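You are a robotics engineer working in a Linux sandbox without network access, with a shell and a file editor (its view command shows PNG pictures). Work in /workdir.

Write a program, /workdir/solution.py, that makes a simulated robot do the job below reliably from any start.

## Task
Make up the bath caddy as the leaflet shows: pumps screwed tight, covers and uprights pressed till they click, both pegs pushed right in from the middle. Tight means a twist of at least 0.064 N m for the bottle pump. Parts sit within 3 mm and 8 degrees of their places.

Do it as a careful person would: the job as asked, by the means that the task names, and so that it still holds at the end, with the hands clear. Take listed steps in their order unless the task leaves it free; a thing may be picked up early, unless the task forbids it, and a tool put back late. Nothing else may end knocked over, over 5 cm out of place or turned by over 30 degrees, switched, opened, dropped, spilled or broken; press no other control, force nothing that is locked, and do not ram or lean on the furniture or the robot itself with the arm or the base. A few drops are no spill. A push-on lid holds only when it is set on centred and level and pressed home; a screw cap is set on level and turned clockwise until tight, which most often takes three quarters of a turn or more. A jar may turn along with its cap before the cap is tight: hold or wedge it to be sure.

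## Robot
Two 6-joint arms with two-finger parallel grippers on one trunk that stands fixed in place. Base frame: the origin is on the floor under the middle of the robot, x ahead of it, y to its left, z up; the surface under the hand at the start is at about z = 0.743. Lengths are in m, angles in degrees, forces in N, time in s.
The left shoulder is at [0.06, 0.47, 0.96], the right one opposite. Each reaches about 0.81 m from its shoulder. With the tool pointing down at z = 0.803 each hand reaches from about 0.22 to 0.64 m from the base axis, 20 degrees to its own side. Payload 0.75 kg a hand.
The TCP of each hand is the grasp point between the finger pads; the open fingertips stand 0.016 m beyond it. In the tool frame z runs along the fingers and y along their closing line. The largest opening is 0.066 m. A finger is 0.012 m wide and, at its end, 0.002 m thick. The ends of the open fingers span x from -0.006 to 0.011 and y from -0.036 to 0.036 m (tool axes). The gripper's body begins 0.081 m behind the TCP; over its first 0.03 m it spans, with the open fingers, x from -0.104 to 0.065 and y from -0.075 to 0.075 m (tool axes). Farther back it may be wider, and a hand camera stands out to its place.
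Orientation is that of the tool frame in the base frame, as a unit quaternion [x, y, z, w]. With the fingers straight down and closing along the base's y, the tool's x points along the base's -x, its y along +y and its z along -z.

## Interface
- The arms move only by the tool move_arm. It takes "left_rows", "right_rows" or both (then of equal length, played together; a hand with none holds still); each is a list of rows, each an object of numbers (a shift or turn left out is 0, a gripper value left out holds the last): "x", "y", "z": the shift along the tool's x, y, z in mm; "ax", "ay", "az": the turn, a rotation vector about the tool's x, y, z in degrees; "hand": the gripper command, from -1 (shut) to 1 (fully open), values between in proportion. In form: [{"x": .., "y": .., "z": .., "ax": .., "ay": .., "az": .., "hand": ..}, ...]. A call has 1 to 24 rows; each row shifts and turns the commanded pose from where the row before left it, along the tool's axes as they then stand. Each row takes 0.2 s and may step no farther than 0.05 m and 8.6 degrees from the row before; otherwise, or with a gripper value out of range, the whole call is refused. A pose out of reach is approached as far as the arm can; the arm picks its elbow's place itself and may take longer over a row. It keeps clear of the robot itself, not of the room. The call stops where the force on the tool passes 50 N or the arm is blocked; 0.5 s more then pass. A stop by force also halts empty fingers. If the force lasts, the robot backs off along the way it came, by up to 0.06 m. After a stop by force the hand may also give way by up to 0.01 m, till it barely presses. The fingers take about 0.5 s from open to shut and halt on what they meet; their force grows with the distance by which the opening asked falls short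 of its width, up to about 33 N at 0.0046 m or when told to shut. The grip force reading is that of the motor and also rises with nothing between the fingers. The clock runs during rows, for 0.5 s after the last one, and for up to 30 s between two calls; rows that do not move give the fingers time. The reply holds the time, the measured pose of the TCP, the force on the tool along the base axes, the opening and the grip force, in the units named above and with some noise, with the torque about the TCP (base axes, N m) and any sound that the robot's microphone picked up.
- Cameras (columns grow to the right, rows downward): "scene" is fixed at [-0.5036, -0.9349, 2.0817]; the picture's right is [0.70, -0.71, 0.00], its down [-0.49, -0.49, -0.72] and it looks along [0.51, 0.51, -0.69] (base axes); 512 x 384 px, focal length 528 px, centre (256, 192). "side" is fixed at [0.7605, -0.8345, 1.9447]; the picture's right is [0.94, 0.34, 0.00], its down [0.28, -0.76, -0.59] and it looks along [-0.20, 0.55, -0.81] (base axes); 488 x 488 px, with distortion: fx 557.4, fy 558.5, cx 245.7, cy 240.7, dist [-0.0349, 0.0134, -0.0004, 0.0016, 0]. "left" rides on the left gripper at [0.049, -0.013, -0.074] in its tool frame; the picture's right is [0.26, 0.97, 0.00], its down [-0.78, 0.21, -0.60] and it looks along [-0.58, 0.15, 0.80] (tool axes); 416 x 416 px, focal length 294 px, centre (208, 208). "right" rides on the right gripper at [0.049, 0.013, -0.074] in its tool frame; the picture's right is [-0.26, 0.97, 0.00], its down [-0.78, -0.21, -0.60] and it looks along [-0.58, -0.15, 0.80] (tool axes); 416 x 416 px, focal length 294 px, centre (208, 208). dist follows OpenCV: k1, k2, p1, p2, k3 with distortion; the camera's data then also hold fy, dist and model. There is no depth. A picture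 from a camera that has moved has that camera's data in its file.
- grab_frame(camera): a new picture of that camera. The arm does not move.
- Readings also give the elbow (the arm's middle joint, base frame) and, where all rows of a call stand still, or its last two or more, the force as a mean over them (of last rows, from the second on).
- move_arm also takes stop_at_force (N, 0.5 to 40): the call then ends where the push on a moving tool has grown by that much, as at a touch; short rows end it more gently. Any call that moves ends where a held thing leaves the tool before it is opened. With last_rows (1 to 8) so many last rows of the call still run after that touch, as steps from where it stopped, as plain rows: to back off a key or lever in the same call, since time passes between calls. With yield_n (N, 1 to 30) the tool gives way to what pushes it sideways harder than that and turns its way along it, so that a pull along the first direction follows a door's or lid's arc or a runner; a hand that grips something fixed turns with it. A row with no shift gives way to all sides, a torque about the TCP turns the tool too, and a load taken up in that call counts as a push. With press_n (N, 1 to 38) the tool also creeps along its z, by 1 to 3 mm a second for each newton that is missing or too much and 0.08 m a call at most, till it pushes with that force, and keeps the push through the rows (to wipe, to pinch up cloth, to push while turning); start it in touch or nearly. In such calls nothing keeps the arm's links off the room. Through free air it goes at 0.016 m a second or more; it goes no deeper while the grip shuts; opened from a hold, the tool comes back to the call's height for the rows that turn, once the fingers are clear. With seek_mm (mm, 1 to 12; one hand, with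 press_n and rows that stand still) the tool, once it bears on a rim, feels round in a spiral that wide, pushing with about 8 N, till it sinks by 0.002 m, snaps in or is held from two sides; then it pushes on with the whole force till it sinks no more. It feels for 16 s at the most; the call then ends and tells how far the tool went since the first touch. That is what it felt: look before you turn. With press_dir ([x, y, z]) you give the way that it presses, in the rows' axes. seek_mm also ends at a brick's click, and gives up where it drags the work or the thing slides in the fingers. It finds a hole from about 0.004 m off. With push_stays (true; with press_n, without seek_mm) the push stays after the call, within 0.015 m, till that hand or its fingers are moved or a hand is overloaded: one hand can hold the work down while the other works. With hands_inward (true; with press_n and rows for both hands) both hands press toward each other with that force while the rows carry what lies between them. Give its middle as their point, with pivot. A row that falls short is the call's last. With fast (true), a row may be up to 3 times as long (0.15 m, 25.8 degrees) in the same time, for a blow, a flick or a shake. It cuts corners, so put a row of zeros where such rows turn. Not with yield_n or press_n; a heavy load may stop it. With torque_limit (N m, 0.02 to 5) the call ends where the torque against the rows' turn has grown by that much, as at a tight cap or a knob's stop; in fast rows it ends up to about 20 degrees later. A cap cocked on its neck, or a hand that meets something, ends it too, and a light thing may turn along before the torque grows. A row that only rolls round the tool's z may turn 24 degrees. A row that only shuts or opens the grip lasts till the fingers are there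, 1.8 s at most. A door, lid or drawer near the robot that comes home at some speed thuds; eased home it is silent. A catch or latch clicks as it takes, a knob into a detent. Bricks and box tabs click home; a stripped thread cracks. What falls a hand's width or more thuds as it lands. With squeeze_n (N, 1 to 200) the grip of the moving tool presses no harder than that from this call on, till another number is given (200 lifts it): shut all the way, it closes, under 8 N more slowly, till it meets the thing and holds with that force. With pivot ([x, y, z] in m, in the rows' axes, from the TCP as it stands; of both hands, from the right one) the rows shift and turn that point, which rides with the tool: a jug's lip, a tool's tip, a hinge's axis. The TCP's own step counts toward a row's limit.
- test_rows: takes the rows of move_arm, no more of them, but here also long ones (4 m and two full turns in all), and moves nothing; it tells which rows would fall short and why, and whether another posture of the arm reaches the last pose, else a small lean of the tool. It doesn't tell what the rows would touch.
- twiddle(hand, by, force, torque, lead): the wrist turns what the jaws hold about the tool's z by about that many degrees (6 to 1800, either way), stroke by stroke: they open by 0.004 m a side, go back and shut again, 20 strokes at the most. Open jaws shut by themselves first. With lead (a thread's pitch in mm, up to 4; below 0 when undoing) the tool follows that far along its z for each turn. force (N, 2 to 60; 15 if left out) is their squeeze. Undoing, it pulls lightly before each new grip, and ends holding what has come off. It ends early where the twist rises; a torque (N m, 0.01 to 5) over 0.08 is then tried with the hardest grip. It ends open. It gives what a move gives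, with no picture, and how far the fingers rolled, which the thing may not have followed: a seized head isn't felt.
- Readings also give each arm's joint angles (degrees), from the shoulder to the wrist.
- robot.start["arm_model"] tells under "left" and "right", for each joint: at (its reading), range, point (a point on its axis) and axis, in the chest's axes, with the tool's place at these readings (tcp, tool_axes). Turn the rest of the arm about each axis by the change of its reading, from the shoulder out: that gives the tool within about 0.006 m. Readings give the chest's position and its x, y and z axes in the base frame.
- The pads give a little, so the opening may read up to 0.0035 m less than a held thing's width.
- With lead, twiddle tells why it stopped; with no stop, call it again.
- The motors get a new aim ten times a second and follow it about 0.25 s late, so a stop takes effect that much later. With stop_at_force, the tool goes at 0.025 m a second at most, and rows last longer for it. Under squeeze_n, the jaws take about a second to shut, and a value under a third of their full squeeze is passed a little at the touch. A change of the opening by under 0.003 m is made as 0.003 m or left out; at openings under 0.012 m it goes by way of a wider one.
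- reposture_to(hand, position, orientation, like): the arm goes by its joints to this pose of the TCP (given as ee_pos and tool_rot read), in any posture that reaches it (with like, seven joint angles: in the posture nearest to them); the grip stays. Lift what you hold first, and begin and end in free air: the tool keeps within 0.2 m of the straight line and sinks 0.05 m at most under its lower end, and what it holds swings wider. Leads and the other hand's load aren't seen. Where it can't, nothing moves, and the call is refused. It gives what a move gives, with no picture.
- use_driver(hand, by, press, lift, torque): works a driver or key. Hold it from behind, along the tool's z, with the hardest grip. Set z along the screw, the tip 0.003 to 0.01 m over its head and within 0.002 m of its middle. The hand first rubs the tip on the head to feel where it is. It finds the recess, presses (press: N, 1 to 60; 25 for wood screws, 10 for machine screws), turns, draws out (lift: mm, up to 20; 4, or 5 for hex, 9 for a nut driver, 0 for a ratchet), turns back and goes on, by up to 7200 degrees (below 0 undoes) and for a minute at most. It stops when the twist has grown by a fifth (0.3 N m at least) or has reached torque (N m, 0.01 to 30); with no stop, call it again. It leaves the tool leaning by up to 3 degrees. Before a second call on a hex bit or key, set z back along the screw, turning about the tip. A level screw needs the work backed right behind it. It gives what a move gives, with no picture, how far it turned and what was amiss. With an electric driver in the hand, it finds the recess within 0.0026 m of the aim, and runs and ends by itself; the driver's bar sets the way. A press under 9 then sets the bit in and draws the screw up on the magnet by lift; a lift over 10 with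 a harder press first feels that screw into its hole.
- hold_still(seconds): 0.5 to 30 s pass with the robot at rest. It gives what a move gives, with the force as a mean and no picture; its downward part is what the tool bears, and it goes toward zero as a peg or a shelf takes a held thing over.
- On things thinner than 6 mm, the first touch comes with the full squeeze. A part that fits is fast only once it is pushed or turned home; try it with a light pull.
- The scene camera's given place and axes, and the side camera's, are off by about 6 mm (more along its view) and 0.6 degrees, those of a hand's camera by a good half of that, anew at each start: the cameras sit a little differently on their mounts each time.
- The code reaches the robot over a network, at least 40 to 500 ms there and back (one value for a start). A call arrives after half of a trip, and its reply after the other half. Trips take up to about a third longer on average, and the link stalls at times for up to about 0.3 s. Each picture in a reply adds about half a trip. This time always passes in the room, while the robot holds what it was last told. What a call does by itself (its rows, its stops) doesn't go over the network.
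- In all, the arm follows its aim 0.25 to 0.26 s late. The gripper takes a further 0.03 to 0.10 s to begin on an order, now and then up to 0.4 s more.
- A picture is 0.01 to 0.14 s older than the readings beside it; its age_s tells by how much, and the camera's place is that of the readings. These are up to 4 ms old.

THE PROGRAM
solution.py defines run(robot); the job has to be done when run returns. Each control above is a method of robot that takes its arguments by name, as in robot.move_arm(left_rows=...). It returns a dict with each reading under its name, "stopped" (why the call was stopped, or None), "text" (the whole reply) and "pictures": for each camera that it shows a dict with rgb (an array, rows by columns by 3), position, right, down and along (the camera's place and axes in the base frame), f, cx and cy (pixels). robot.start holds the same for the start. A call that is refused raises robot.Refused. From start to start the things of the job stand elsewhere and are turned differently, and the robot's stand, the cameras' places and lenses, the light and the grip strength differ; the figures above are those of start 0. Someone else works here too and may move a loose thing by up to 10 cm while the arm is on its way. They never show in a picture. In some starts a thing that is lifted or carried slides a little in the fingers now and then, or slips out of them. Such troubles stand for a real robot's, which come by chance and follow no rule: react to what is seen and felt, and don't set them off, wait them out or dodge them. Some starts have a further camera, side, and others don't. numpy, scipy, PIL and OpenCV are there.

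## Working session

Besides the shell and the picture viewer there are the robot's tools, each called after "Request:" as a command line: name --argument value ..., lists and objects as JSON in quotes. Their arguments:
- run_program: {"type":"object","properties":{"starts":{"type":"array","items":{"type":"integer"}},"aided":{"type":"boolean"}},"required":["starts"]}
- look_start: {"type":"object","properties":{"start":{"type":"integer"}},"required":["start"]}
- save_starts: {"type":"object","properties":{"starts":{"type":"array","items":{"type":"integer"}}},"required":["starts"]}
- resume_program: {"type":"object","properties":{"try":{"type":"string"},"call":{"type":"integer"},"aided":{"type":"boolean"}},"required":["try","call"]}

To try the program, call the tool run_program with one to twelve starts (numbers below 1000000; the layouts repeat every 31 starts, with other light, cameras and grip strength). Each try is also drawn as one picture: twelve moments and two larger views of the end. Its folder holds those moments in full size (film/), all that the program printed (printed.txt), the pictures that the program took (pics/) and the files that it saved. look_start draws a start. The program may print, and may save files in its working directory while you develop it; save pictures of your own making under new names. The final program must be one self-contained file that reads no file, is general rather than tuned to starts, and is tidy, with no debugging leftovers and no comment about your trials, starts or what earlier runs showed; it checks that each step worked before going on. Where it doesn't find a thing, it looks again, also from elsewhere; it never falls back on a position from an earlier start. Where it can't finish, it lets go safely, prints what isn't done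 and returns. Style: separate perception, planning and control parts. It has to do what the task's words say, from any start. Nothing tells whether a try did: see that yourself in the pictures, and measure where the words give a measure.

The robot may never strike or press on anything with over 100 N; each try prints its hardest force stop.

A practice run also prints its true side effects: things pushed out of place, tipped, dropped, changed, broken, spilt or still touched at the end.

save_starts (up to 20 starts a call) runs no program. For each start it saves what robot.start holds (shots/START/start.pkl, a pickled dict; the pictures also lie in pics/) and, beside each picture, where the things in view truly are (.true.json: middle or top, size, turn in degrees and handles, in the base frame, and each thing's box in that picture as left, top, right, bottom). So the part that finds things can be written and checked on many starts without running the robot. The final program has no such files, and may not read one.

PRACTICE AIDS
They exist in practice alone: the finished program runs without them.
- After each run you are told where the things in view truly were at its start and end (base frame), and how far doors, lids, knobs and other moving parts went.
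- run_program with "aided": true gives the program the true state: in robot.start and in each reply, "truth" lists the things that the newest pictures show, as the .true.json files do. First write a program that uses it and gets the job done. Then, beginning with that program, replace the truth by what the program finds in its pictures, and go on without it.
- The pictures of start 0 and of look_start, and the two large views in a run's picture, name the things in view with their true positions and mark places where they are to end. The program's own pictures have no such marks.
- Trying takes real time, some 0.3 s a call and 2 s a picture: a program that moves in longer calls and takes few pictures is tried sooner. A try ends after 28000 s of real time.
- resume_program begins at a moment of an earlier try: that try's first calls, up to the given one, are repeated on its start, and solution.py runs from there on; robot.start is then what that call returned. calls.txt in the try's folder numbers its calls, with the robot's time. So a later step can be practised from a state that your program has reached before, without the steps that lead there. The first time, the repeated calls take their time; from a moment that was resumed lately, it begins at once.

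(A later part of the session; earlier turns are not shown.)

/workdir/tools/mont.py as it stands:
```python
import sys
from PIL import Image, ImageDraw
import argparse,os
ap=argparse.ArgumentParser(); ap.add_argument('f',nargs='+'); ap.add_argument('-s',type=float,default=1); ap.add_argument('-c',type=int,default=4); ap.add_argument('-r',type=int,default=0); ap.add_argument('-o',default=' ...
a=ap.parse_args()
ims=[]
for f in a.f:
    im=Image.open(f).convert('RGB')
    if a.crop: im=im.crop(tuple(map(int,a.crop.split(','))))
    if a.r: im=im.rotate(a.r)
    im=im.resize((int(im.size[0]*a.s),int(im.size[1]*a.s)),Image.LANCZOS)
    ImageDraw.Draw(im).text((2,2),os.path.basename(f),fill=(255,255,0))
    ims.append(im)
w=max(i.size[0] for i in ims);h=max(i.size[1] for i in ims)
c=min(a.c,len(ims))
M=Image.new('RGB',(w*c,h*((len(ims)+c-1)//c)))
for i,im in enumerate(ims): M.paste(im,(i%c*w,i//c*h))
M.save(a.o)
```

View /workdir/tmp/m.png

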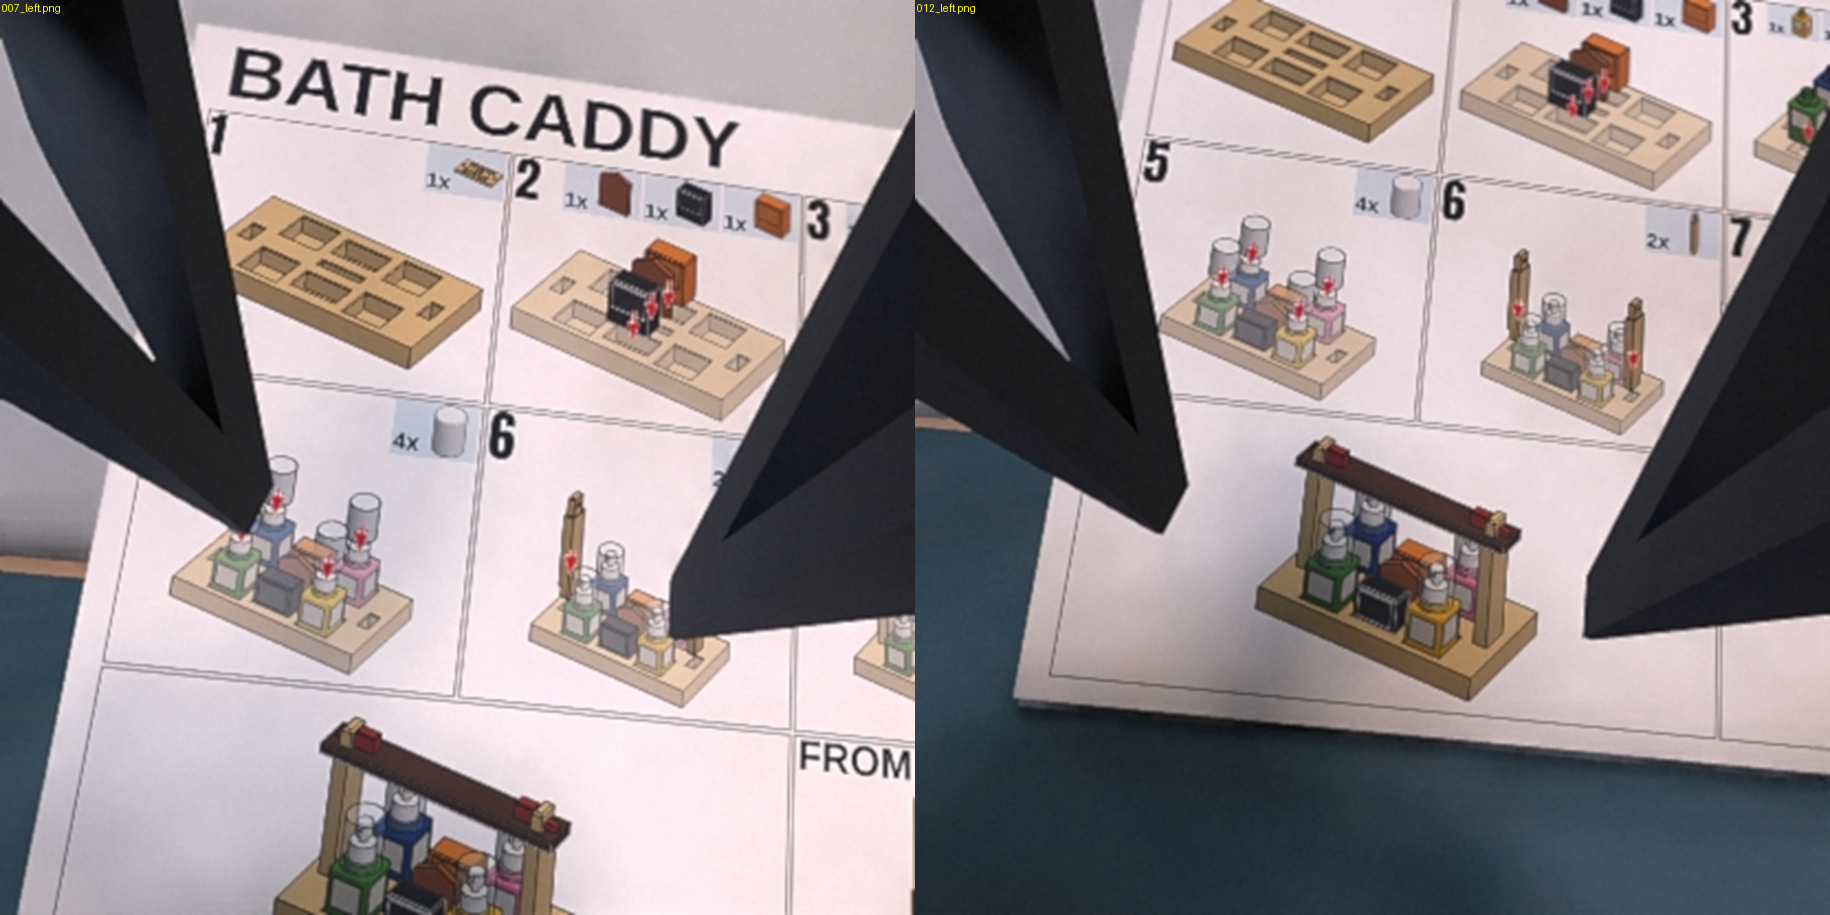

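```bash
cd /workdir; python3 - <<'E'
import pickle,numpy as np,cv2
out=[]
for s in range(31):
    d=pickle.load(open(f'shots/{s}/start.pkl','rb'))['pictures']
    p=d['right']
    yy,ss=np.meshgrid(np.linspace(.1,-.3,320),np.linspace(.2,-.05,200))
    P=np.stack([.66+ss*.44,yy,.743+ss*.9],-1)-p['position']
    z=P@p['along'];u=P@p['right']/z*p['f']+p['cx'];v=P@p['down']/z*p['f']+p['cy']
    im=cv2.remap(p['rgb'],u.astype('f4'),v.astype('f4'),cv2.INTER_CUBIC)
    cv2.putText(im,str(s),(2,20),0,.7,(255,255,0),2)
    out.append(im)
out+= [out[0]*0]*5
M=np.vstack([np.hstack(out[i*6:i*6+6]) for i in range(6)])
cv2.imwrite('tmp/m.png',M[...,::-1])
E
```

```text
(no output)
```

View /workdir/tmp/m.png

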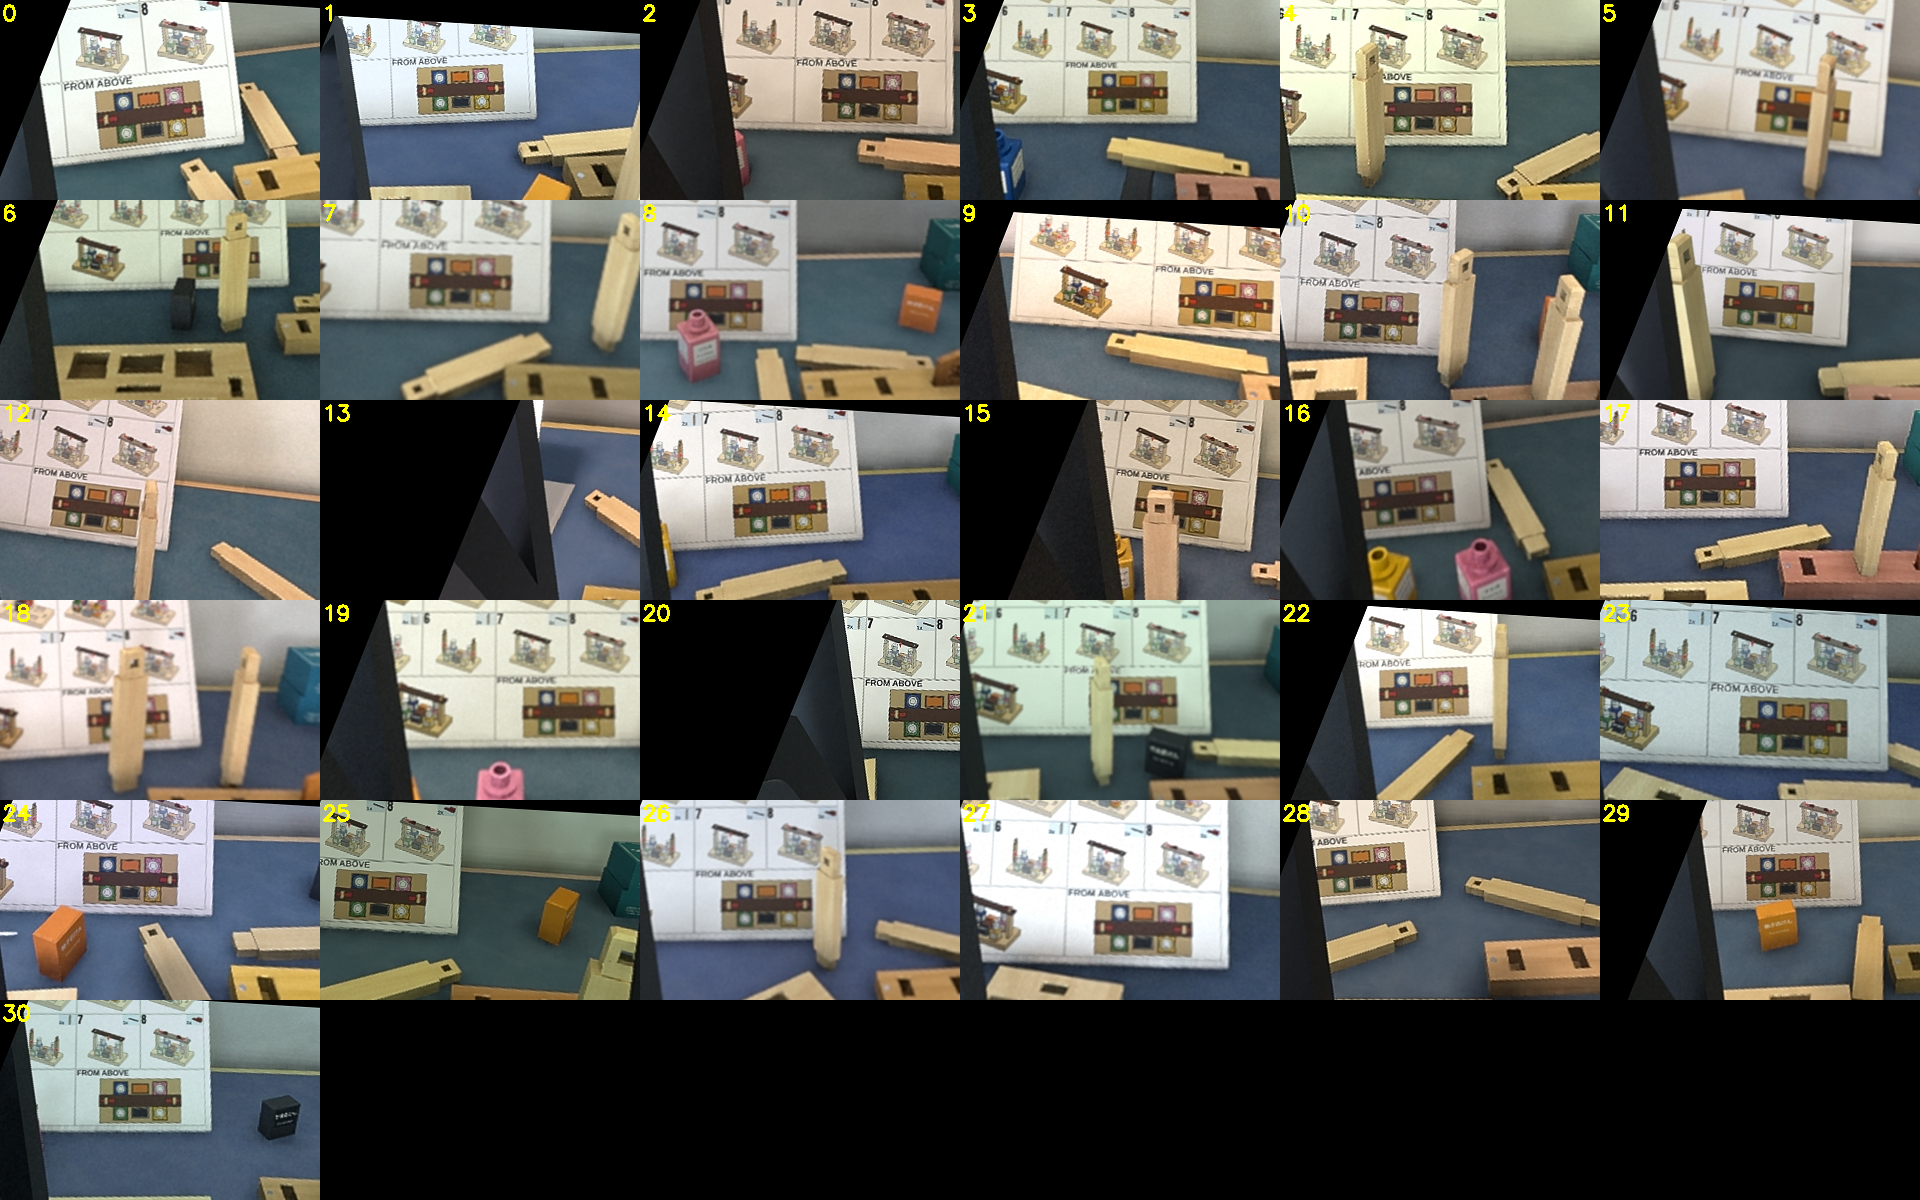

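```bash
cd /workdir; mkdir -p src exp; cat > exp/kin.py <<'E'
import numpy as np, time, pickle
from scipy.spatial.transform import Rotation as Rot
def rot(axis,deg):
    v=np.zeros(3); v['xyz'.index(axis)]=np.radians(deg); return Rot.from_rotvec(v).as_matrix()
def pose(R=None,p=(0,0,0)):
    T=np.eye(4); T[:3,3]=p
    if R is not None: T[:3,:3]=R
    return T
SIDE={'left':1,'right':-1}
L1=np.hypot(.3,.05955); A1=np.degrees(np.arctan2(.05955,.3)); L2=.3; L3=.1997
TOOL=np.array([[0,0,1.],[0,1,0],[-1,0,0]])
LIM=np.array([[-175,175],[-104,70],[2,178],[-175,175],[-105,126],[-175,175.]])
# q: heading(+z), shoulder, elbow, roll(+forearm), pitch, roll(+tool z)
def fk(hand,q,frames=False):
    p0=np.array([.06,.47*SIDE[hand],.96])
    R1=rot('z',q[0]); R2=R1@rot('y',q[1]); pe=p0+R2@[.05955,0,.3]
    R3=R1@rot('y',q[1]+q[2]-90); pw=pe+R3[:,0]*L2
    R4=R3@rot('x',q[3]); R5=R4@rot('y',q[4]); R6=R5@rot('x',q[5])
    T=pose(R6@TOOL,pw+R6[:,0]*L3)
    if frames: return T,np.array([p0,p0,pe,pw,pw,pw]),np.array([[0,0,1],R1[:,1],R1[:,1],R3[:,0],R4[:,1],R5[:,0]])
    return T
def jac(hand,q):
    T,P,A=fk(hand,q,True)
    return np.vstack([np.cross(A,T[:3,3]-P).T,A.T])
def ik(hand,T,flip=False):
    w=T[:3,3]-T[:3,2]*L3-[.06,.47*SIDE[hand],.96]
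    r=np.hypot(w[0],w[1]); d=np.linalg.norm(w)
    if d>L1+L2-1e-4: return None
    q0=np.degrees(np.arctan2(w[1],w[0]))
    up=np.degrees(np.arctan2(r,w[2])-np.arccos((L1*L1+d*d-L2*L2)/(2*L1*d)))
    bend=180-np.degrees(np.arccos((L1*L1+L2*L2-d*d)/(2*L1*L2)))
    q1=up-A1; q2=bend+A1
    M=(rot('z',q0)@rot('y',q1+q2-90)).T@T[:3,:3]@TOOL.T
    q4=np.degrees(np.arccos(np.clip(M[0,0],-1,1))); q3=np.degrees(np.arctan2(M[1,0],-M[2,0])); q5=np.degrees(np.arctan2(M[0,1],M[0,2]))
    return np.array([q0,q1,q2,q3,q4,q5])
def joints(hand,r):
    a=np.array(r[hand+'_joint angles'])[[0,1,3,4,5,6]]
    return a*([-1,1,1,-1,1,-1] if hand=='left' else 1)
def read_pose(hand,r): return pose(Rot.from_quat(r[hand+'_tool_rot']).as_matrix(),r[hand+'_ee_pos'])
DOWN=np.diag([-1.,1,-1])
class Arm:
    def __init__(s,robot,hand,log): s.robot=robot; s.hand=hand; s.log=log; s.cmd=None
    def rec(s,r,tag):
        s.r=r; s.q=joints(s.hand,r)
        s.log.append(dict(tag=tag,hand=s.hand,cmd=s.cmd.copy(),r={k:v for k,v in r.items()}))
    def goto(s,T):
        r=s.robot.reposture_to(hand=s.hand,position=T[:3,3].tolist(),orientation=Rot.from_matrix(T[:3,:3]).as_quat().tolist())
        s.cmd=T.copy(); s.rec(r,'goto')
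    def movej(s,q,tag='j',hand=None,n=None,**kw):
        q0=ik(s.hand,s.cmd)
        n=n or 1
        while True:
            Ts=[s.cmd]+[fk(s.hand,q0+(q-q0)*(i+1)/n) for i in range(n)]
            rows=[];ok=True
            for A,B in zip(Ts,Ts[1:]):
                D=np.linalg.inv(A)@B; rv=Rot.from_matrix(D[:3,:3]).as_rotvec(degrees=True)
                ok&=np.linalg.norm(rv)<8.4 and np.linalg.norm(D[:3,3])<.04
                rows.append(dict(zip(['x','y','z','ax','ay','az'],map(float,np.r_[D[:3,3]*1000,rv]))))
            if ok: break
            n+=1
        if hand is not None: rows[0]['hand']=hand
        for i in range(0,n,24): r=s.robot.move_arm(**{s.hand+'_rows':rows[i:i+24]},**kw)
        s.cmd=Ts[-1]; s.rec(r,tag)
        if r['stopped']: print('STOP',r['stopped'])
        return r
    def move(s,T,**kw): return s.movej(ik(s.hand,T),**kw)
    def pic(s):
        r=s.robot.grab_frame(camera=s.hand); s.log.append(dict(tag='pic',hand=s.hand,cmd=s.cmd.copy(),r=r,q=s.q)); return r
def tool_at(hand,p,tilt=0,roll=0,az=0):
    h=np.degrees(np.arctan2(p[1]-.47*SIDE[hand],p[0]-.06))+az
    return pose(rot('z',h)@rot('y',-tilt)@DOWN@rot('z',roll),p)
E
cat > exp/e1.py <<'E'
def run(robot):
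    log=[]; rng=np.random.default_rng(0)
    L=Arm(robot,'left',log); R=Arm(robot,'right',log)
    R.goto(pose(DOWN,[.3,-.45,1.05])); L.goto(pose(DOWN,[.45,.3,1.0]))
    t=time.time()
    for A in (L,R):
      for k in range(8):
        h=rng.uniform(-50,10)*SIDE[A.hand]; r=rng.uniform(.3,.56)
        T=tool_at(A.hand,[.06+r*np.cos(np.radians(h)),.47*SIDE[A.hand]+r*np.sin(np.radians(h)),rng.uniform(.96,1.0)],rng.uniform(10,45),rng.uniform(-90,90),rng.uniform(-60,60))
        q=ik(A.hand,T)
        if q is None: continue
        A.movej(q,'big'); A.movej(q,'still'); A.pic()
        for i in range(8):
            q=q+rng.normal(0,1.2,6); A.movej(q,'small')
      q=ik(A.hand,tool_at(A.hand,[.45,.2*SIDE[A.hand],.97],10))
      A.movej(q,'big')
      for s in (1,-1,1):
        for i in range(14):
            q=q+s*.25*np.array([1,-1,1,1,1,1]); A.movej(q,'ramp')
      A.goto(pose(DOWN,[.3,.45*SIDE[A.hand],1.05]))
    print(time.time()-t)
    pickle.dump(log,open('log.pkl','wb'))
E
cat exp/kin.py exp/e1.py > solution.py; python3 - <<'E'
import sys; sys.path.insert(0,'exp')
from kin import *
for s in range(4):
  d=pickle.load(open(f'shots/{s}/start.pkl','rb'))
  for h in SIDE:
    q=np.array(d['arm_model'][h]['at'])[[0,1,3,4,5,6]]*([-1,1,1,-1,1,-1] if h=='left' else 1)
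    T=fk(h,q); print(np.round(T[:3,3]-d[h+'_ee_pos'],4),np.round(ik(h,T)-q,3),np.abs(T[:3,:3].T-d['arm_model'][h]['tool_axes']).max())
    p=d['pictures'][h]; C=pose(np.array([p['right'],p['down'],p['along']]).T,p['position']); print(np.round(np.linalg.inv(T)@C,4)[:3].T.tolist())
E
```

```text
[-0.0001 -0.     -0.0001] [ 0.  0.  0. -0. -0. -0.] 0.0008054029960828828
[[0.2578, 0.9661, -0.0001], [-0.775, 0.2066, -0.5974], [-0.5771, 0.154, 0.802], [0.0484, -0.0126, -0.0735]]
[ 0.0001 -0.      0.0001] [ 0. -0.  0.  0.  0.  0.] 0.000842563502616597
[[-0.2556, 0.9668, -0.0002], [-0.7751, -0.2051, -0.5976], [-0.5778, -0.1527, 0.8018], [0.0474, 0.0125, -0.0744]]
[ 0.     -0.0001 -0.0001] [ 0. -0.  0. -0. -0.  0.] 0.0008365182410044122
[[0.2569, 0.9664, -0.0012], [-0.7752, 0.2054, -0.5975], [-0.5772, 0.1544, 0.8019], [0.0481, -0.0125, -0.0735]]
[-0.0002  0.0001 -0.0001] [-0.  0. -0. -0.  0. -0.] 0.0008438588542608594
[[-0.2565, 0.9666, -0.0015], [-0.7753, -0.2066, -0.597], [-0.5773, -0.152, 0.8023], [0.0474, 0.0124, -0.0742]]
[-0.     -0.      0.0002] [-0. -0.  0. -0. -0.  0.] 0.0009014088941051378
[[0.2572, 0.9664, -0.0], [-0.7754, 0.2063, -0.5968], [-0.5768, 0.1535, 0.8023], [0.0482, -0.0126, -0.0736]]
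[-0.     -0.0002  0.0001] [ 0.  0.  0. -0. -0.  0.] 0.0008578441718862205
[[-0.2562, 0.9667, -0.0004], [-0.7755, -0.2058, -0.5969], [-0.577, -0.1525, 0.8023], [0.0473, 0.0124, -0.0743]]
[-0.0001 -0.0001 -0.    ] [ 0. -0.  0.  0.  0.  0.] 0.0009407606125707117
[[0.2552, 0.9668, 0.0], [-0.776, 0.2049, -0.5966], [-0.5768, 0.1524, 0.8026], [0.0483, -0.0125, -0.0736]]
[-0.0001  0.0001 -0.    ] [ 0. -0.  0.  0. -0.  0.] 0.0009017353463338512
[[-0.2587, 0.966, -0.0], [-0.7753, -0.2077, -0.5964], [-0.5761, -0.1542, 0.8027], [0.0473, 0.0124, -0.0742]]
```

Request:
run_program --starts '[0,1]'

```text
start 0: the program ran to its end; ended at 253 s after 266 calls; force stops 0; side effects: none; picture: runs/005_start0/film.png
truly, at the start (base frame, m): caddy base middle [0.416, -0.022, 0.758], turned -1.0 degrees; blue refill bottle middle [0.529, 0.121, 0.789], turned 22.0 degrees; pink refill bottle middle [0.634, 0.449, 0.789], turned 38.0 degrees; green refill bottle middle [0.523, 0.343, 0.789], turned -38.0 degrees; yellow refill bottle middle [0.566, 0.236, 0.789], turned 127.0 degrees; orange wrapped soap middle [0.685, -0.436, 0.774], turned 140.0 degrees; black wrapped soap middle [0.407, -0.526, 0.774], turned 5.0 degrees; wooden bath token middle [0.594, -0.382, 0.783], turned -86.0 degrees; caddy handle middle [0.356, -0.286, 0.75], turned -84.0 degrees; locking peg middle [0.525, -0.429, 0.752], turned 65.0 degrees; locking peg middle [0.5, -0.319, 0.752], turned 123.0 degrees; bottle pump middle [0.524, 0.458, 0.757], turned -26.0 degrees; clear pump cover middle [0.393, 0.147, 0.77], turned -110.0 degrees; bottle pump middle [0.416, 0.298, 0.757], turned -171.0 degrees; clear pump cover middle [0.311, 0.194, 0.763], turned 74.0 degrees; bottle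 pump middle [0.454, 0.224, 0.8], turned -86.0 degrees
truly, at the end (base frame, m): caddy base middle [0.416, -0.022, 0.758], turned -1.0 degrees; blue refill bottle middle [0.529, 0.121, 0.789], turned 22.0 degrees; pink refill bottle middle [0.634, 0.449, 0.789], turned 38.0 degrees; green refill bottle middle [0.523, 0.343, 0.789], turned -38.0 degrees; yellow refill bottle middle [0.566, 0.236, 0.789], turned 127.0 degrees; orange wrapped soap middle [0.685, -0.436, 0.774], turned 140.0 degrees; black wrapped soap middle [0.407, -0.526, 0.774], turned 5.0 degrees; wooden bath token middle [0.594, -0.382, 0.783], turned -86.0 degrees; caddy handle middle [0.356, -0.286, 0.75], turned -84.0 degrees; locking peg middle [0.525, -0.429, 0.752], turned 65.0 degrees; locking peg middle [0.5, -0.319, 0.752], turned 123.0 degrees; bottle pump middle [0.524, 0.458, 0.757], turned -26.0 degrees; clear pump cover middle [0.393, 0.147, 0.77], turned -110.0 degrees; bottle pump middle [0.416, 0.298, 0.757], turned -171.0 degrees; clear pump cover middle [0.311, 0.194, 0.763], turned 74.0 degrees; bottle pump middle [0.454, 0.224, 0.8], turned -86.0 degrees
148.21004676818848

start 1: the program ran to its end; ended at 237 s after 266 calls; force stops 0; side effects: none; picture: runs/005_start1/film.png
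truly, at the start (base frame, m): caddy base middle [0.431, 0.003, 0.758], turned -4.0 degrees; blue refill bottle middle [0.563, 0.126, 0.79], turned -9.0 degrees; pink refill bottle middle [0.594, 0.233, 0.79], turned 174.0 degrees; green refill bottle middle [0.748, 0.301, 0.79], turned 123.0 degrees; yellow refill bottle middle [0.302, 0.383, 0.79], turned 171.0 degrees; orange wrapped soap middle [0.511, -0.137, 0.775], turned 141.0 degrees; black wrapped soap middle [0.291, -0.235, 0.775], turned 48.0 degrees; wooden bath token middle [0.561, -0.381, 0.784], turned -92.0 degrees; caddy handle middle [0.364, -0.304, 0.749], turned -92.0 degrees; locking peg middle [0.486, -0.372, 0.752], turned -137.0 degrees; locking peg middle [0.46, -0.306, 0.752], turned -53.0 degrees; bottle pump middle [0.597, 0.469, 0.757], turned 39.0 degrees; clear pump cover middle [0.352, 0.178, 0.764], turned -103.0 degrees; bottle pump middle [0.464, 0.304, 0.802], turned -44.0 degrees; clear pump cover middle [0.327, 0.306, 0.764], turned 83.0 degrees; bottle pump middle [0.483, 0.237, 0.802], turned -92.0 degrees
truly, at the end (base frame, m): caddy base middle [0.431, 0.003, 0.758], turned -4.0 degrees; blue refill bottle middle [0.563, 0.126, 0.79], turned -9.0 degrees; pink refill bottle middle [0.594, 0.233, 0.79], turned 174.0 degrees; green refill bottle middle [0.748, 0.301, 0.79], turned 123.0 degrees; yellow refill bottle middle [0.302, 0.383, 0.79], turned 171.0 degrees; orange wrapped soap middle [0.511, -0.137, 0.775], turned 141.0 degrees; black wrapped soap middle [0.291, -0.235, 0.775], turned 48.0 degrees; wooden bath token middle [0.561, -0.381, 0.784], turned -92.0 degrees; caddy handle middle [0.364, -0.304, 0.749], turned -92.0 degrees; locking peg middle [0.486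, -0.372, 0.752], turned -137.0 degrees; locking peg middle [0.46, -0.306, 0.752], turned -53.0 degrees; bottle pump middle [0.597, 0.469, 0.757], turned 39.0 degrees; clear pump cover middle [0.352, 0.178, 0.764], turned -103.0 degrees; bottle pump middle [0.464, 0.304, 0.802], turned -44.0 degrees; clear pump cover middle [0.327, 0.306, 0.764], turned 83.0 degrees; bottle pump middle [0.483, 0.237, 0.802], turned -92.0 degrees
141.09035992622375
```

```bash
cd /workdir; ls -la --time-style=full-iso runs/005_start*/ | head -30; python3 - <<'E'
import sys; sys.path.insert(0,'exp')
from kin import *
np.set_printoptions(linewidth=200,precision=2,suppress=True)
log=pickle.load(open('runs/005_start0/log.pkl','rb'))
prev=None
for i,e in enumerate(log):
    if e['hand']!='left' or e['tag']=='pic': continue
    if 25<i<89: continue
    qc=ik('left',e['cmd']); q=joints('left',e['r'])
    tau=jac('left',q).T@np.r_[e['r']['left_force'],e['r']['left_wrist_torque']]
    print(e['tag'][:3],qc.round(1),(q-qc),tau)
E
```

```text
runs/005_start0/:
total 9952
drwxr-xr-x 4 agent agent    4096 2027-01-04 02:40:43.519721193 +0000 .
drwxr-xr-x 6 agent agent    4096 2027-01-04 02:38:05.647714534 +0000 ..
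-rw-r--r-- 1 agent agent    5413 1970-01-01 00:00:00.000000000 +0000 calls.txt
drwxr-xr-x 2 agent agent    4096 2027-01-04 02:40:43.495721192 +0000 film
-rw-r--r-- 1 agent agent 1328131 1970-01-01 00:00:00.000000000 +0000 film.png
-rw-r--r-- 1 agent agent 8819996 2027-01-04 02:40:35.607720859 +0000 log.pkl
drwxr-xr-x 2 agent agent    4096 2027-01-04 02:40:09.267384275 +0000 pics
-rw-r--r-- 1 agent agent      19 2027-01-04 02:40:35.598861669 +0000 printed.txt
-rw-r--r-- 1 agent agent    4571 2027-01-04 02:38:04.769507078 +0000 solution.py

runs/005_start1/:
total 10020
drwxr-xr-x 4 agent agent    4096 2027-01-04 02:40:37.235720928 +0000 .
drwxr-xr-x 6 agent agent    4096 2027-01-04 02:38:05.647714534 +0000 ..
-rw-r--r-- 1 agent agent    5405 1970-01-01 00:00:00.000000000 +0000 calls.txt
drwxr-xr-x 2 agent agent    4096 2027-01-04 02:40:37.215720927 +0000 film
-rw-r--r-- 1 agent agent 1401428 1970-01-01 00:00:00.000000000 +0000 film.png
-rw-r--r-- 1 agent agent 8817752 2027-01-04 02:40:29.191720588 +0000 log.pkl
drwxr-xr-x 2 agent agent    4096 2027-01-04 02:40:04.029281859 +0000 pics
-rw-r--r-- 1 agent agent      19 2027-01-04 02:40:29.181151279 +0000 printed.txt
-rw-r--r-- 1 agent agent    4571 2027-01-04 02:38:05.654040530 +0000 solution.py
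got [-23.6  13.5  83.8   0.   82.7 -23.6] [-0.25  0.51 -0.12  0.2   0.4  -0.35] [-0.02 -1.29 -1.05 -0.05 -0.01 -0.07]
big [-16.4   1.  108.6   9.5  64.4  -1.4] [-0.51  1.37 -0.22 -0.29  0.79 -0.59] [-0.53 -0.33 -2.88 -0.18 -1.7  -0.12]
sti [-16.4   1.  108.6   9.5  64.4  -1.4] [-0.51  1.17 -0.02 -0.19  0.59 -0.39] [-0.36 -0.22 -2.97 -0.16 -1.75 -0.16]
sma [-14.8   2.2 107.8   8.   63.7  -1.4] [-0.28  0.13  0.82  0.12  0.34  0.06] [0.32 0.56 2.57 0.04 1.42 0.07]
sma [-17.6   1.9 106.3   7.1  63.   -1.7] [0.01 0.49 1.01 0.2  0.4  0.04] [0.34 1.   2.61 0.18 1.39 0.15]
sma [-17.1   3.2 106.1   8.7  62.2  -1.3] [-0.28  0.34  0.77 -0.44  0.39 -0.08] [ 0.05  0.5   2.82 -0.36  1.68 -0.14]
sma [-16.    3.3 105.2   7.6  61.7  -1.1] [-0.27  0.33  0.96  0.17  0.24 -0.15] [ 0.08  0.55  2.31 -0.14  1.38 -0.05]
sma [-17.2   3.  105.    8.3  61.9  -0.6] [ 0.24  0.58  0.85  0.02 -0.01 -0.37] [ 0.31  0.46  1.65 -0.12  0.86 -0.12]
sma [-18.    2.9 106.   10.1  60.4   1.2] [ 0.43  0.73  0.41 -0.27 -0.   -0.39] [ 0.19 -0.04 -1.5   0.03 -0.86 -0.11]
sma [-16.4   3.8 106.3   9.7  62.2   3.5] [-0.29  0.1   0.39  0.2  -0.25 -0.34] [-0.18 -1.36 -0.98 -0.07 -0.12 -0.08]
sma [-14.3   5.4 106.7   8.2  62.1   4.3] [ 0.05  0.12  0.27  0.05 -0.05 -0.03] [-0.31 -1.37 -1.23 -0.05 -0.09 -0.06]
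big [ -9.5  -8.6 124.3 -42.7  60.4  46.2] [-0.22  1.22 -0.07  0.95 -0.04 -0.29] [ 0.48  0.03 -2.34 -0.58 -1.26 -0.05]
sti [ -9.5  -8.6 124.3 -42.7  60.4  46.2] [-0.12  1.12  0.23  0.35  0.16  0.11] [-0.12  0.58 -0.13 -0.17 -0.48 -0.04]
sma [-10.  -10.  126.4 -43.3  60.8  45.9] [ 0.41  1.12  0.04  0.34 -0.04  0.42] [ 1.1   0.14 -2.06 -0.2  -1.52  0.01]
sma [ -8.1  -8.4 127.1 -46.   60.9  46.7] [-0.29  0.14  0.18  0.69 -0.1  -0.2 ] [-0.23 -1.16 -1.3  -0.5  -0.04  0.01]
sma [ -6.9  -9.2 129.3 -47.6  60.1  47.8] [-0.4   0.88  0.19  0.77 -0.11 -0.52] [ 0.53  0.35 -1.73 -0.4  -1.09 -0.06]
sma [ -6.8  -6.8 129.5 -48.3  59.7  46.5] [-0.16 -0.02  0.27  0.23 -0.05  0.59] [-0.25 -1.1  -1.4  -0.39  0.08  0.16]
sma [ -8.4  -6.  130.2 -46.8  58.7  48.5] [ 0.38  0.22  0.07  0.08  0.05 -0.14] [ 0.48 -0.7  -0.86 -0.36 -0.05 -0.13]
sma [ -8.7  -4.1 129.7 -47.7  59.   49.8] [ 0.52  0.13  0.59  0.16 -0.25  0.02] [-0.16 -0.15  0.55  0.13  0.29 -0.08]
sma [ -8.5  -4.8 128.1 -49.3  59.6  51. ] [ 0.13  1.03  1.    0.54 -0.35  0.03] [-0.16  1.19  1.38  0.49 -0.1  -0.06]
sma [ -8.7  -6.1 129.2 -50.9  58.8  51.7] [ 0.33  1.12  0.35  0.38 -0.09  0.19] [ 1.26  0.29 -1.77 -0.2  -1.24 -0.06]
big [-13.3 -14.7 120.2   0.4  63.9  44.6] [ 0.14  1.15  0.84 -0.05  0.16 -0.17] [ 0.21  1.61  1.44  0.09 -0.01  0.02]
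sti [-13.3 -14.7 120.2   0.4  63.9  44.6] [ 0.04  0.95  0.84 -0.05  0.06 -0.17] [ 0.28  0.6  -0.06  0.14 -0.29  0.02]
sma [-40.8  -0.  111.6  30.8  50.5   1.1] [ 0.4   0.52 -0.29 -0.36  0.14  1.14] [ 0.   -0.9  -1.68  0.49 -0.72  0.15]
big [-34.7  17.3  84.6   0.   68.1   0. ] [-0.3   0.28  1.09  0.5   0.03  0.3 ] [0.31 0.69 3.06 0.24 1.89 0.12]
ram [-34.4  17.1  84.9   0.2  68.3   0.3] [-0.25  0.73  0.44 -0.05 -0.02  0.05] [-0.24 -0.74 -0.29 -0.05  0.15  0.01]
ram [-34.2  16.8  85.1   0.5  68.6   0.5] [-0.2   0.98  0.19 -0.2  -0.17  0.1 ] [-0.39 -0.5  -1.79 -0.34 -1.17 -0.14]
ram [-33.9  16.6  85.4   0.7  68.8   0.7] [-0.25  1.23 -0.06 -0.25  0.28  0.05] [-0.33 -0.65 -1.76 -0.26 -1.08 -0.08]
ram [-33.7  16.3  85.6   1.   69.1   1. ] [-0.1   1.48  0.29 -0.5   0.03  0.2 ] [-0.42 -0.3  -2.93 -0.3  -2.   -0.11]
ram [-33.4  16.1  85.9   1.2  69.3   1.2] [-0.25  1.53  0.44 -0.15 -0.22 -0.05] [-0.48 -0.01 -3.28 -0.3  -2.37 -0.13]
ram [-33.2  15.8  86.1   1.5  69.6   1.5] [-0.3   1.68  0.29 -0.3  -0.17  0.1 ] [-0.85 -0.01 -2.85 -0.46 -2.18 -0.11]
ram [-32.9  15.6  86.4   1.8  69.8   1.8] [-0.35  1.73  0.14  0.05 -0.12 -0.05] [-0.1  -0.13 -3.33 -0.06 -2.48  0.04]
ram [-32.7  15.3  86.6   2.   70.1   2. ] [-0.3   1.88 -0.01 -0.1  -0.07 -0.3 ] [-0.19 -0.2  -3.25 -0.16 -2.4  -0.11]
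ram [-32.4  15.1  86.9   2.2  70.3   2.3] [-0.05  1.73  0.14 -0.35 -0.12  0.05] [-0.25  0.24 -2.93 -0.14 -2.22 -0.1 ]
ram [-32.2  14.8  87.1   2.5  70.6   2.5] [-0.3   1.68  0.19 -0.1  -0.17 -0.1 ] [-0.16 -0.28 -3.11 -0.07 -2.14 -0.03]
ram [-31.9  14.6  87.4   2.8  70.8   2.8] [-0.25  1.83  0.14 -0.35 -0.12  0.05] [-0.14  0.3  -2.68 -0.18 -2.18 -0.11]
ram [-31.7  14.3  87.6   3.   71.1   3. ] [-0.4   1.48  0.19 -0.1  -0.17 -0.1 ] [-0.29 -0.4  -3.09 -0.19 -2.17 -0.07]
ram [-31.4  14.1  87.9   3.2  71.3   3.3] [-0.15  1.73 -0.06 -0.15  0.28  0.15] [-0.96  0.13 -2.51 -0.52 -1.99 -0.12]
ram [-31.2  13.8  88.1   3.5  71.6   3.5] [-0.1   1.58  0.19 -0.4   0.03  0.3 ] [-0.64 -0.36 -3.21 -0.29 -2.08 -0.09]
ram [-31.4  14.1  87.9   3.2  71.3   3.3] [ 0.15  1.33  0.44 -0.15  0.28  0.55] [ 0.01  0.22 -0.77 -0.04 -0.58  0.02]
ram [-31.7  14.3  87.6   3.   71.1   3. ] [ 0.4   1.08  0.69  0.1  -0.07  0.2 ] [0.33 0.49 0.45 0.21 0.19 0.13]
ram [-31.9  14.6  87.4   2.8  70.8   2.8] [ 0.25  0.83  0.94  0.35  0.18 -0.05] [0.42 0.84 2.63 0.17 1.61 0.09]
ram [-32.2  14.8  87.1   2.5  70.6   2.5] [0.4  0.58 0.79 0.2  0.23 0.2 ] [0.5  0.99 3.17 0.28 2.   0.12]
ram [-32.4  15.1  86.9   2.2  70.3   2.3] [0.45 0.53 0.94 0.25 0.08 0.15] [-0.03  0.42  2.64  0.06  1.84  0.11]
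ram [-32.7  15.3  86.6   2.   70.1   2. ] [0.3  0.58 0.79 0.4  0.23 0.1 ] [0.31 0.57 2.79 0.16 1.84 0.04]
ram [-32.9  15.6  86.4   1.8  69.8   1.8] [ 0.45  0.33  0.94  0.15 -0.02  0.15] [0.71 0.19 2.02 0.41 1.47 0.1 ]
ram [-33.2  15.8  86.1   1.5  69.6   1.5] [0.4  0.58 0.69 0.4  0.23 0.1 ] [0.23 0.67 2.87 0.12 1.75 0.06]
ram [-33.4  16.1  85.9   1.2  69.3   1.2] [0.35 0.63 0.74 0.35 0.48 0.15] [0.65 0.72 3.27 0.36 2.16 0.1 ]
ram [-33.7  16.3  85.6   1.   69.1   1. ] [0.4  0.48 0.99 0.4  0.13 0.1 ] [0.23 0.45 2.67 0.24 1.86 0.14]
ram [-33.9  16.6  85.4   0.7  68.8   0.7] [ 0.45  0.43  1.04 -0.15  0.08  0.25] [0.14 0.22 2.81 0.15 2.08 0.07]
ram [-34.2  16.8  85.1   0.5  68.6   0.5] [0.4  0.58 0.89 0.1  0.33 0.3 ] [0.17 0.41 3.02 0.14 2.11 0.08]
ram [-34.4  17.1  84.9   0.2  68.3   0.3] [0.35 0.53 0.84 0.15 0.18 0.15] [0.16 0.3  3.05 0.17 2.21 0.1 ]
ram [-34.7  17.3  84.6   0.   68.1  -0. ] [0.3  0.48 0.99 0.2  0.03 0.1 ] [0.49 0.58 2.35 0.32 1.56 0.12]
ram [-34.4  17.1  84.9   0.2  68.3   0.3] [ 0.05  0.73  0.74  0.05  0.08 -0.15] [-0.03  0.74  2.33 -0.16  1.32 -0.1 ]
ram [-34.2  16.8  85.1   0.5  68.6   0.5] [-0.2   0.98  0.49 -0.1  -0.07  0.1 ] [-0.13 -0.48 -0.98 -0.13 -0.45 -0.09]
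ram [-33.9  16.6  85.4   0.7  68.8   0.7] [-0.25  1.23  0.24 -0.25 -0.02 -0.05] [ 0.05  0.29 -0.57 -0.08 -0.64 -0.1 ]
ram [-33.7  16.3  85.6   1.   69.1   1. ] [-0.1   1.48 -0.01 -0.4   0.13  0.1 ] [-0.13  0.33 -2.11 -0.17 -1.77 -0.12]
ram [-33.4  16.1  85.9   1.2  69.3   1.2] [-0.25  1.73 -0.16  0.05  0.28  0.15] [ 0.18  0.37 -2.07 -0.03 -1.76 -0.08]
ram [-33.2  15.8  86.1   1.5  69.6   1.5] [-0.1   1.78 -0.01 -0.2   0.13  0.1 ] [-0.24 -0.05 -3.23 -0.19 -2.35 -0.13]
ram [-32.9  15.6  86.4   1.8  69.8   1.8] [-0.15  1.93 -0.16 -0.35  0.08  0.15] [-0.52 -0.28 -2.84 -0.35 -2.   -0.16]
ram [-32.7  15.3  86.6   2.   70.1   2. ] [-0.3   1.98 -0.21 -0.1   0.03 -0.  ] [-0.21  0.3  -2.62 -0.2  -2.14 -0.11]
ram [-32.4  15.1  86.9   2.2  70.3   2.3] [-0.15  1.83  0.14 -0.35 -0.12  0.15] [-0.75  0.16 -2.59 -0.41 -2.05 -0.18]
ram [-32.2  14.8  87.1   2.5  70.6   2.5] [-0.4   1.78  0.09 -0.1  -0.27 -0.1 ] [-0.26 -0.21 -3.14 -0.21 -2.3  -0.11]
ram [-31.9  14.6  87.4   2.8  70.8   2.8] [-0.25  1.73  0.14 -0.35 -0.32  0.05] [-0.34 -0.09 -3.03 -0.22 -2.29 -0.11]
ram [-31.7  14.3  87.6   3.   71.1   3. ] [-0.3   1.88 -0.01  0.1   0.23 -0.  ] [-0.29  0.44 -2.09 -0.25 -1.82 -0.12]
ram [-31.4  14.1  87.9   3.2  71.3   3.3] [-0.25  1.73  0.04 -0.15 -0.02  0.05] [-0.04 -0.14 -3.2  -0.07 -2.23 -0.12]
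ram [-31.2  13.8  88.1   3.5  71.6   3.5] [-0.1   1.78  0.09 -0.4  -0.17  0.2 ] [-0.76 -0.28 -3.1  -0.41 -2.23 -0.15]
got [ -4.8 -22.3 114.3   0.   88.   -4.8] [-0.44  0.95 -0.04  0.2  -0.11  0.06] [-0.22 -0.16 -2.1  -0.04 -1.35  0.11]
```

```bash
cd /workdir; python3 tools/mont.py -s 1.1 runs/005_start1/pics/[012]*[0-9]_{left,right}.png -c 4; ls runs/005_start1/pics/*.png | wc -l
```

```text
20
```

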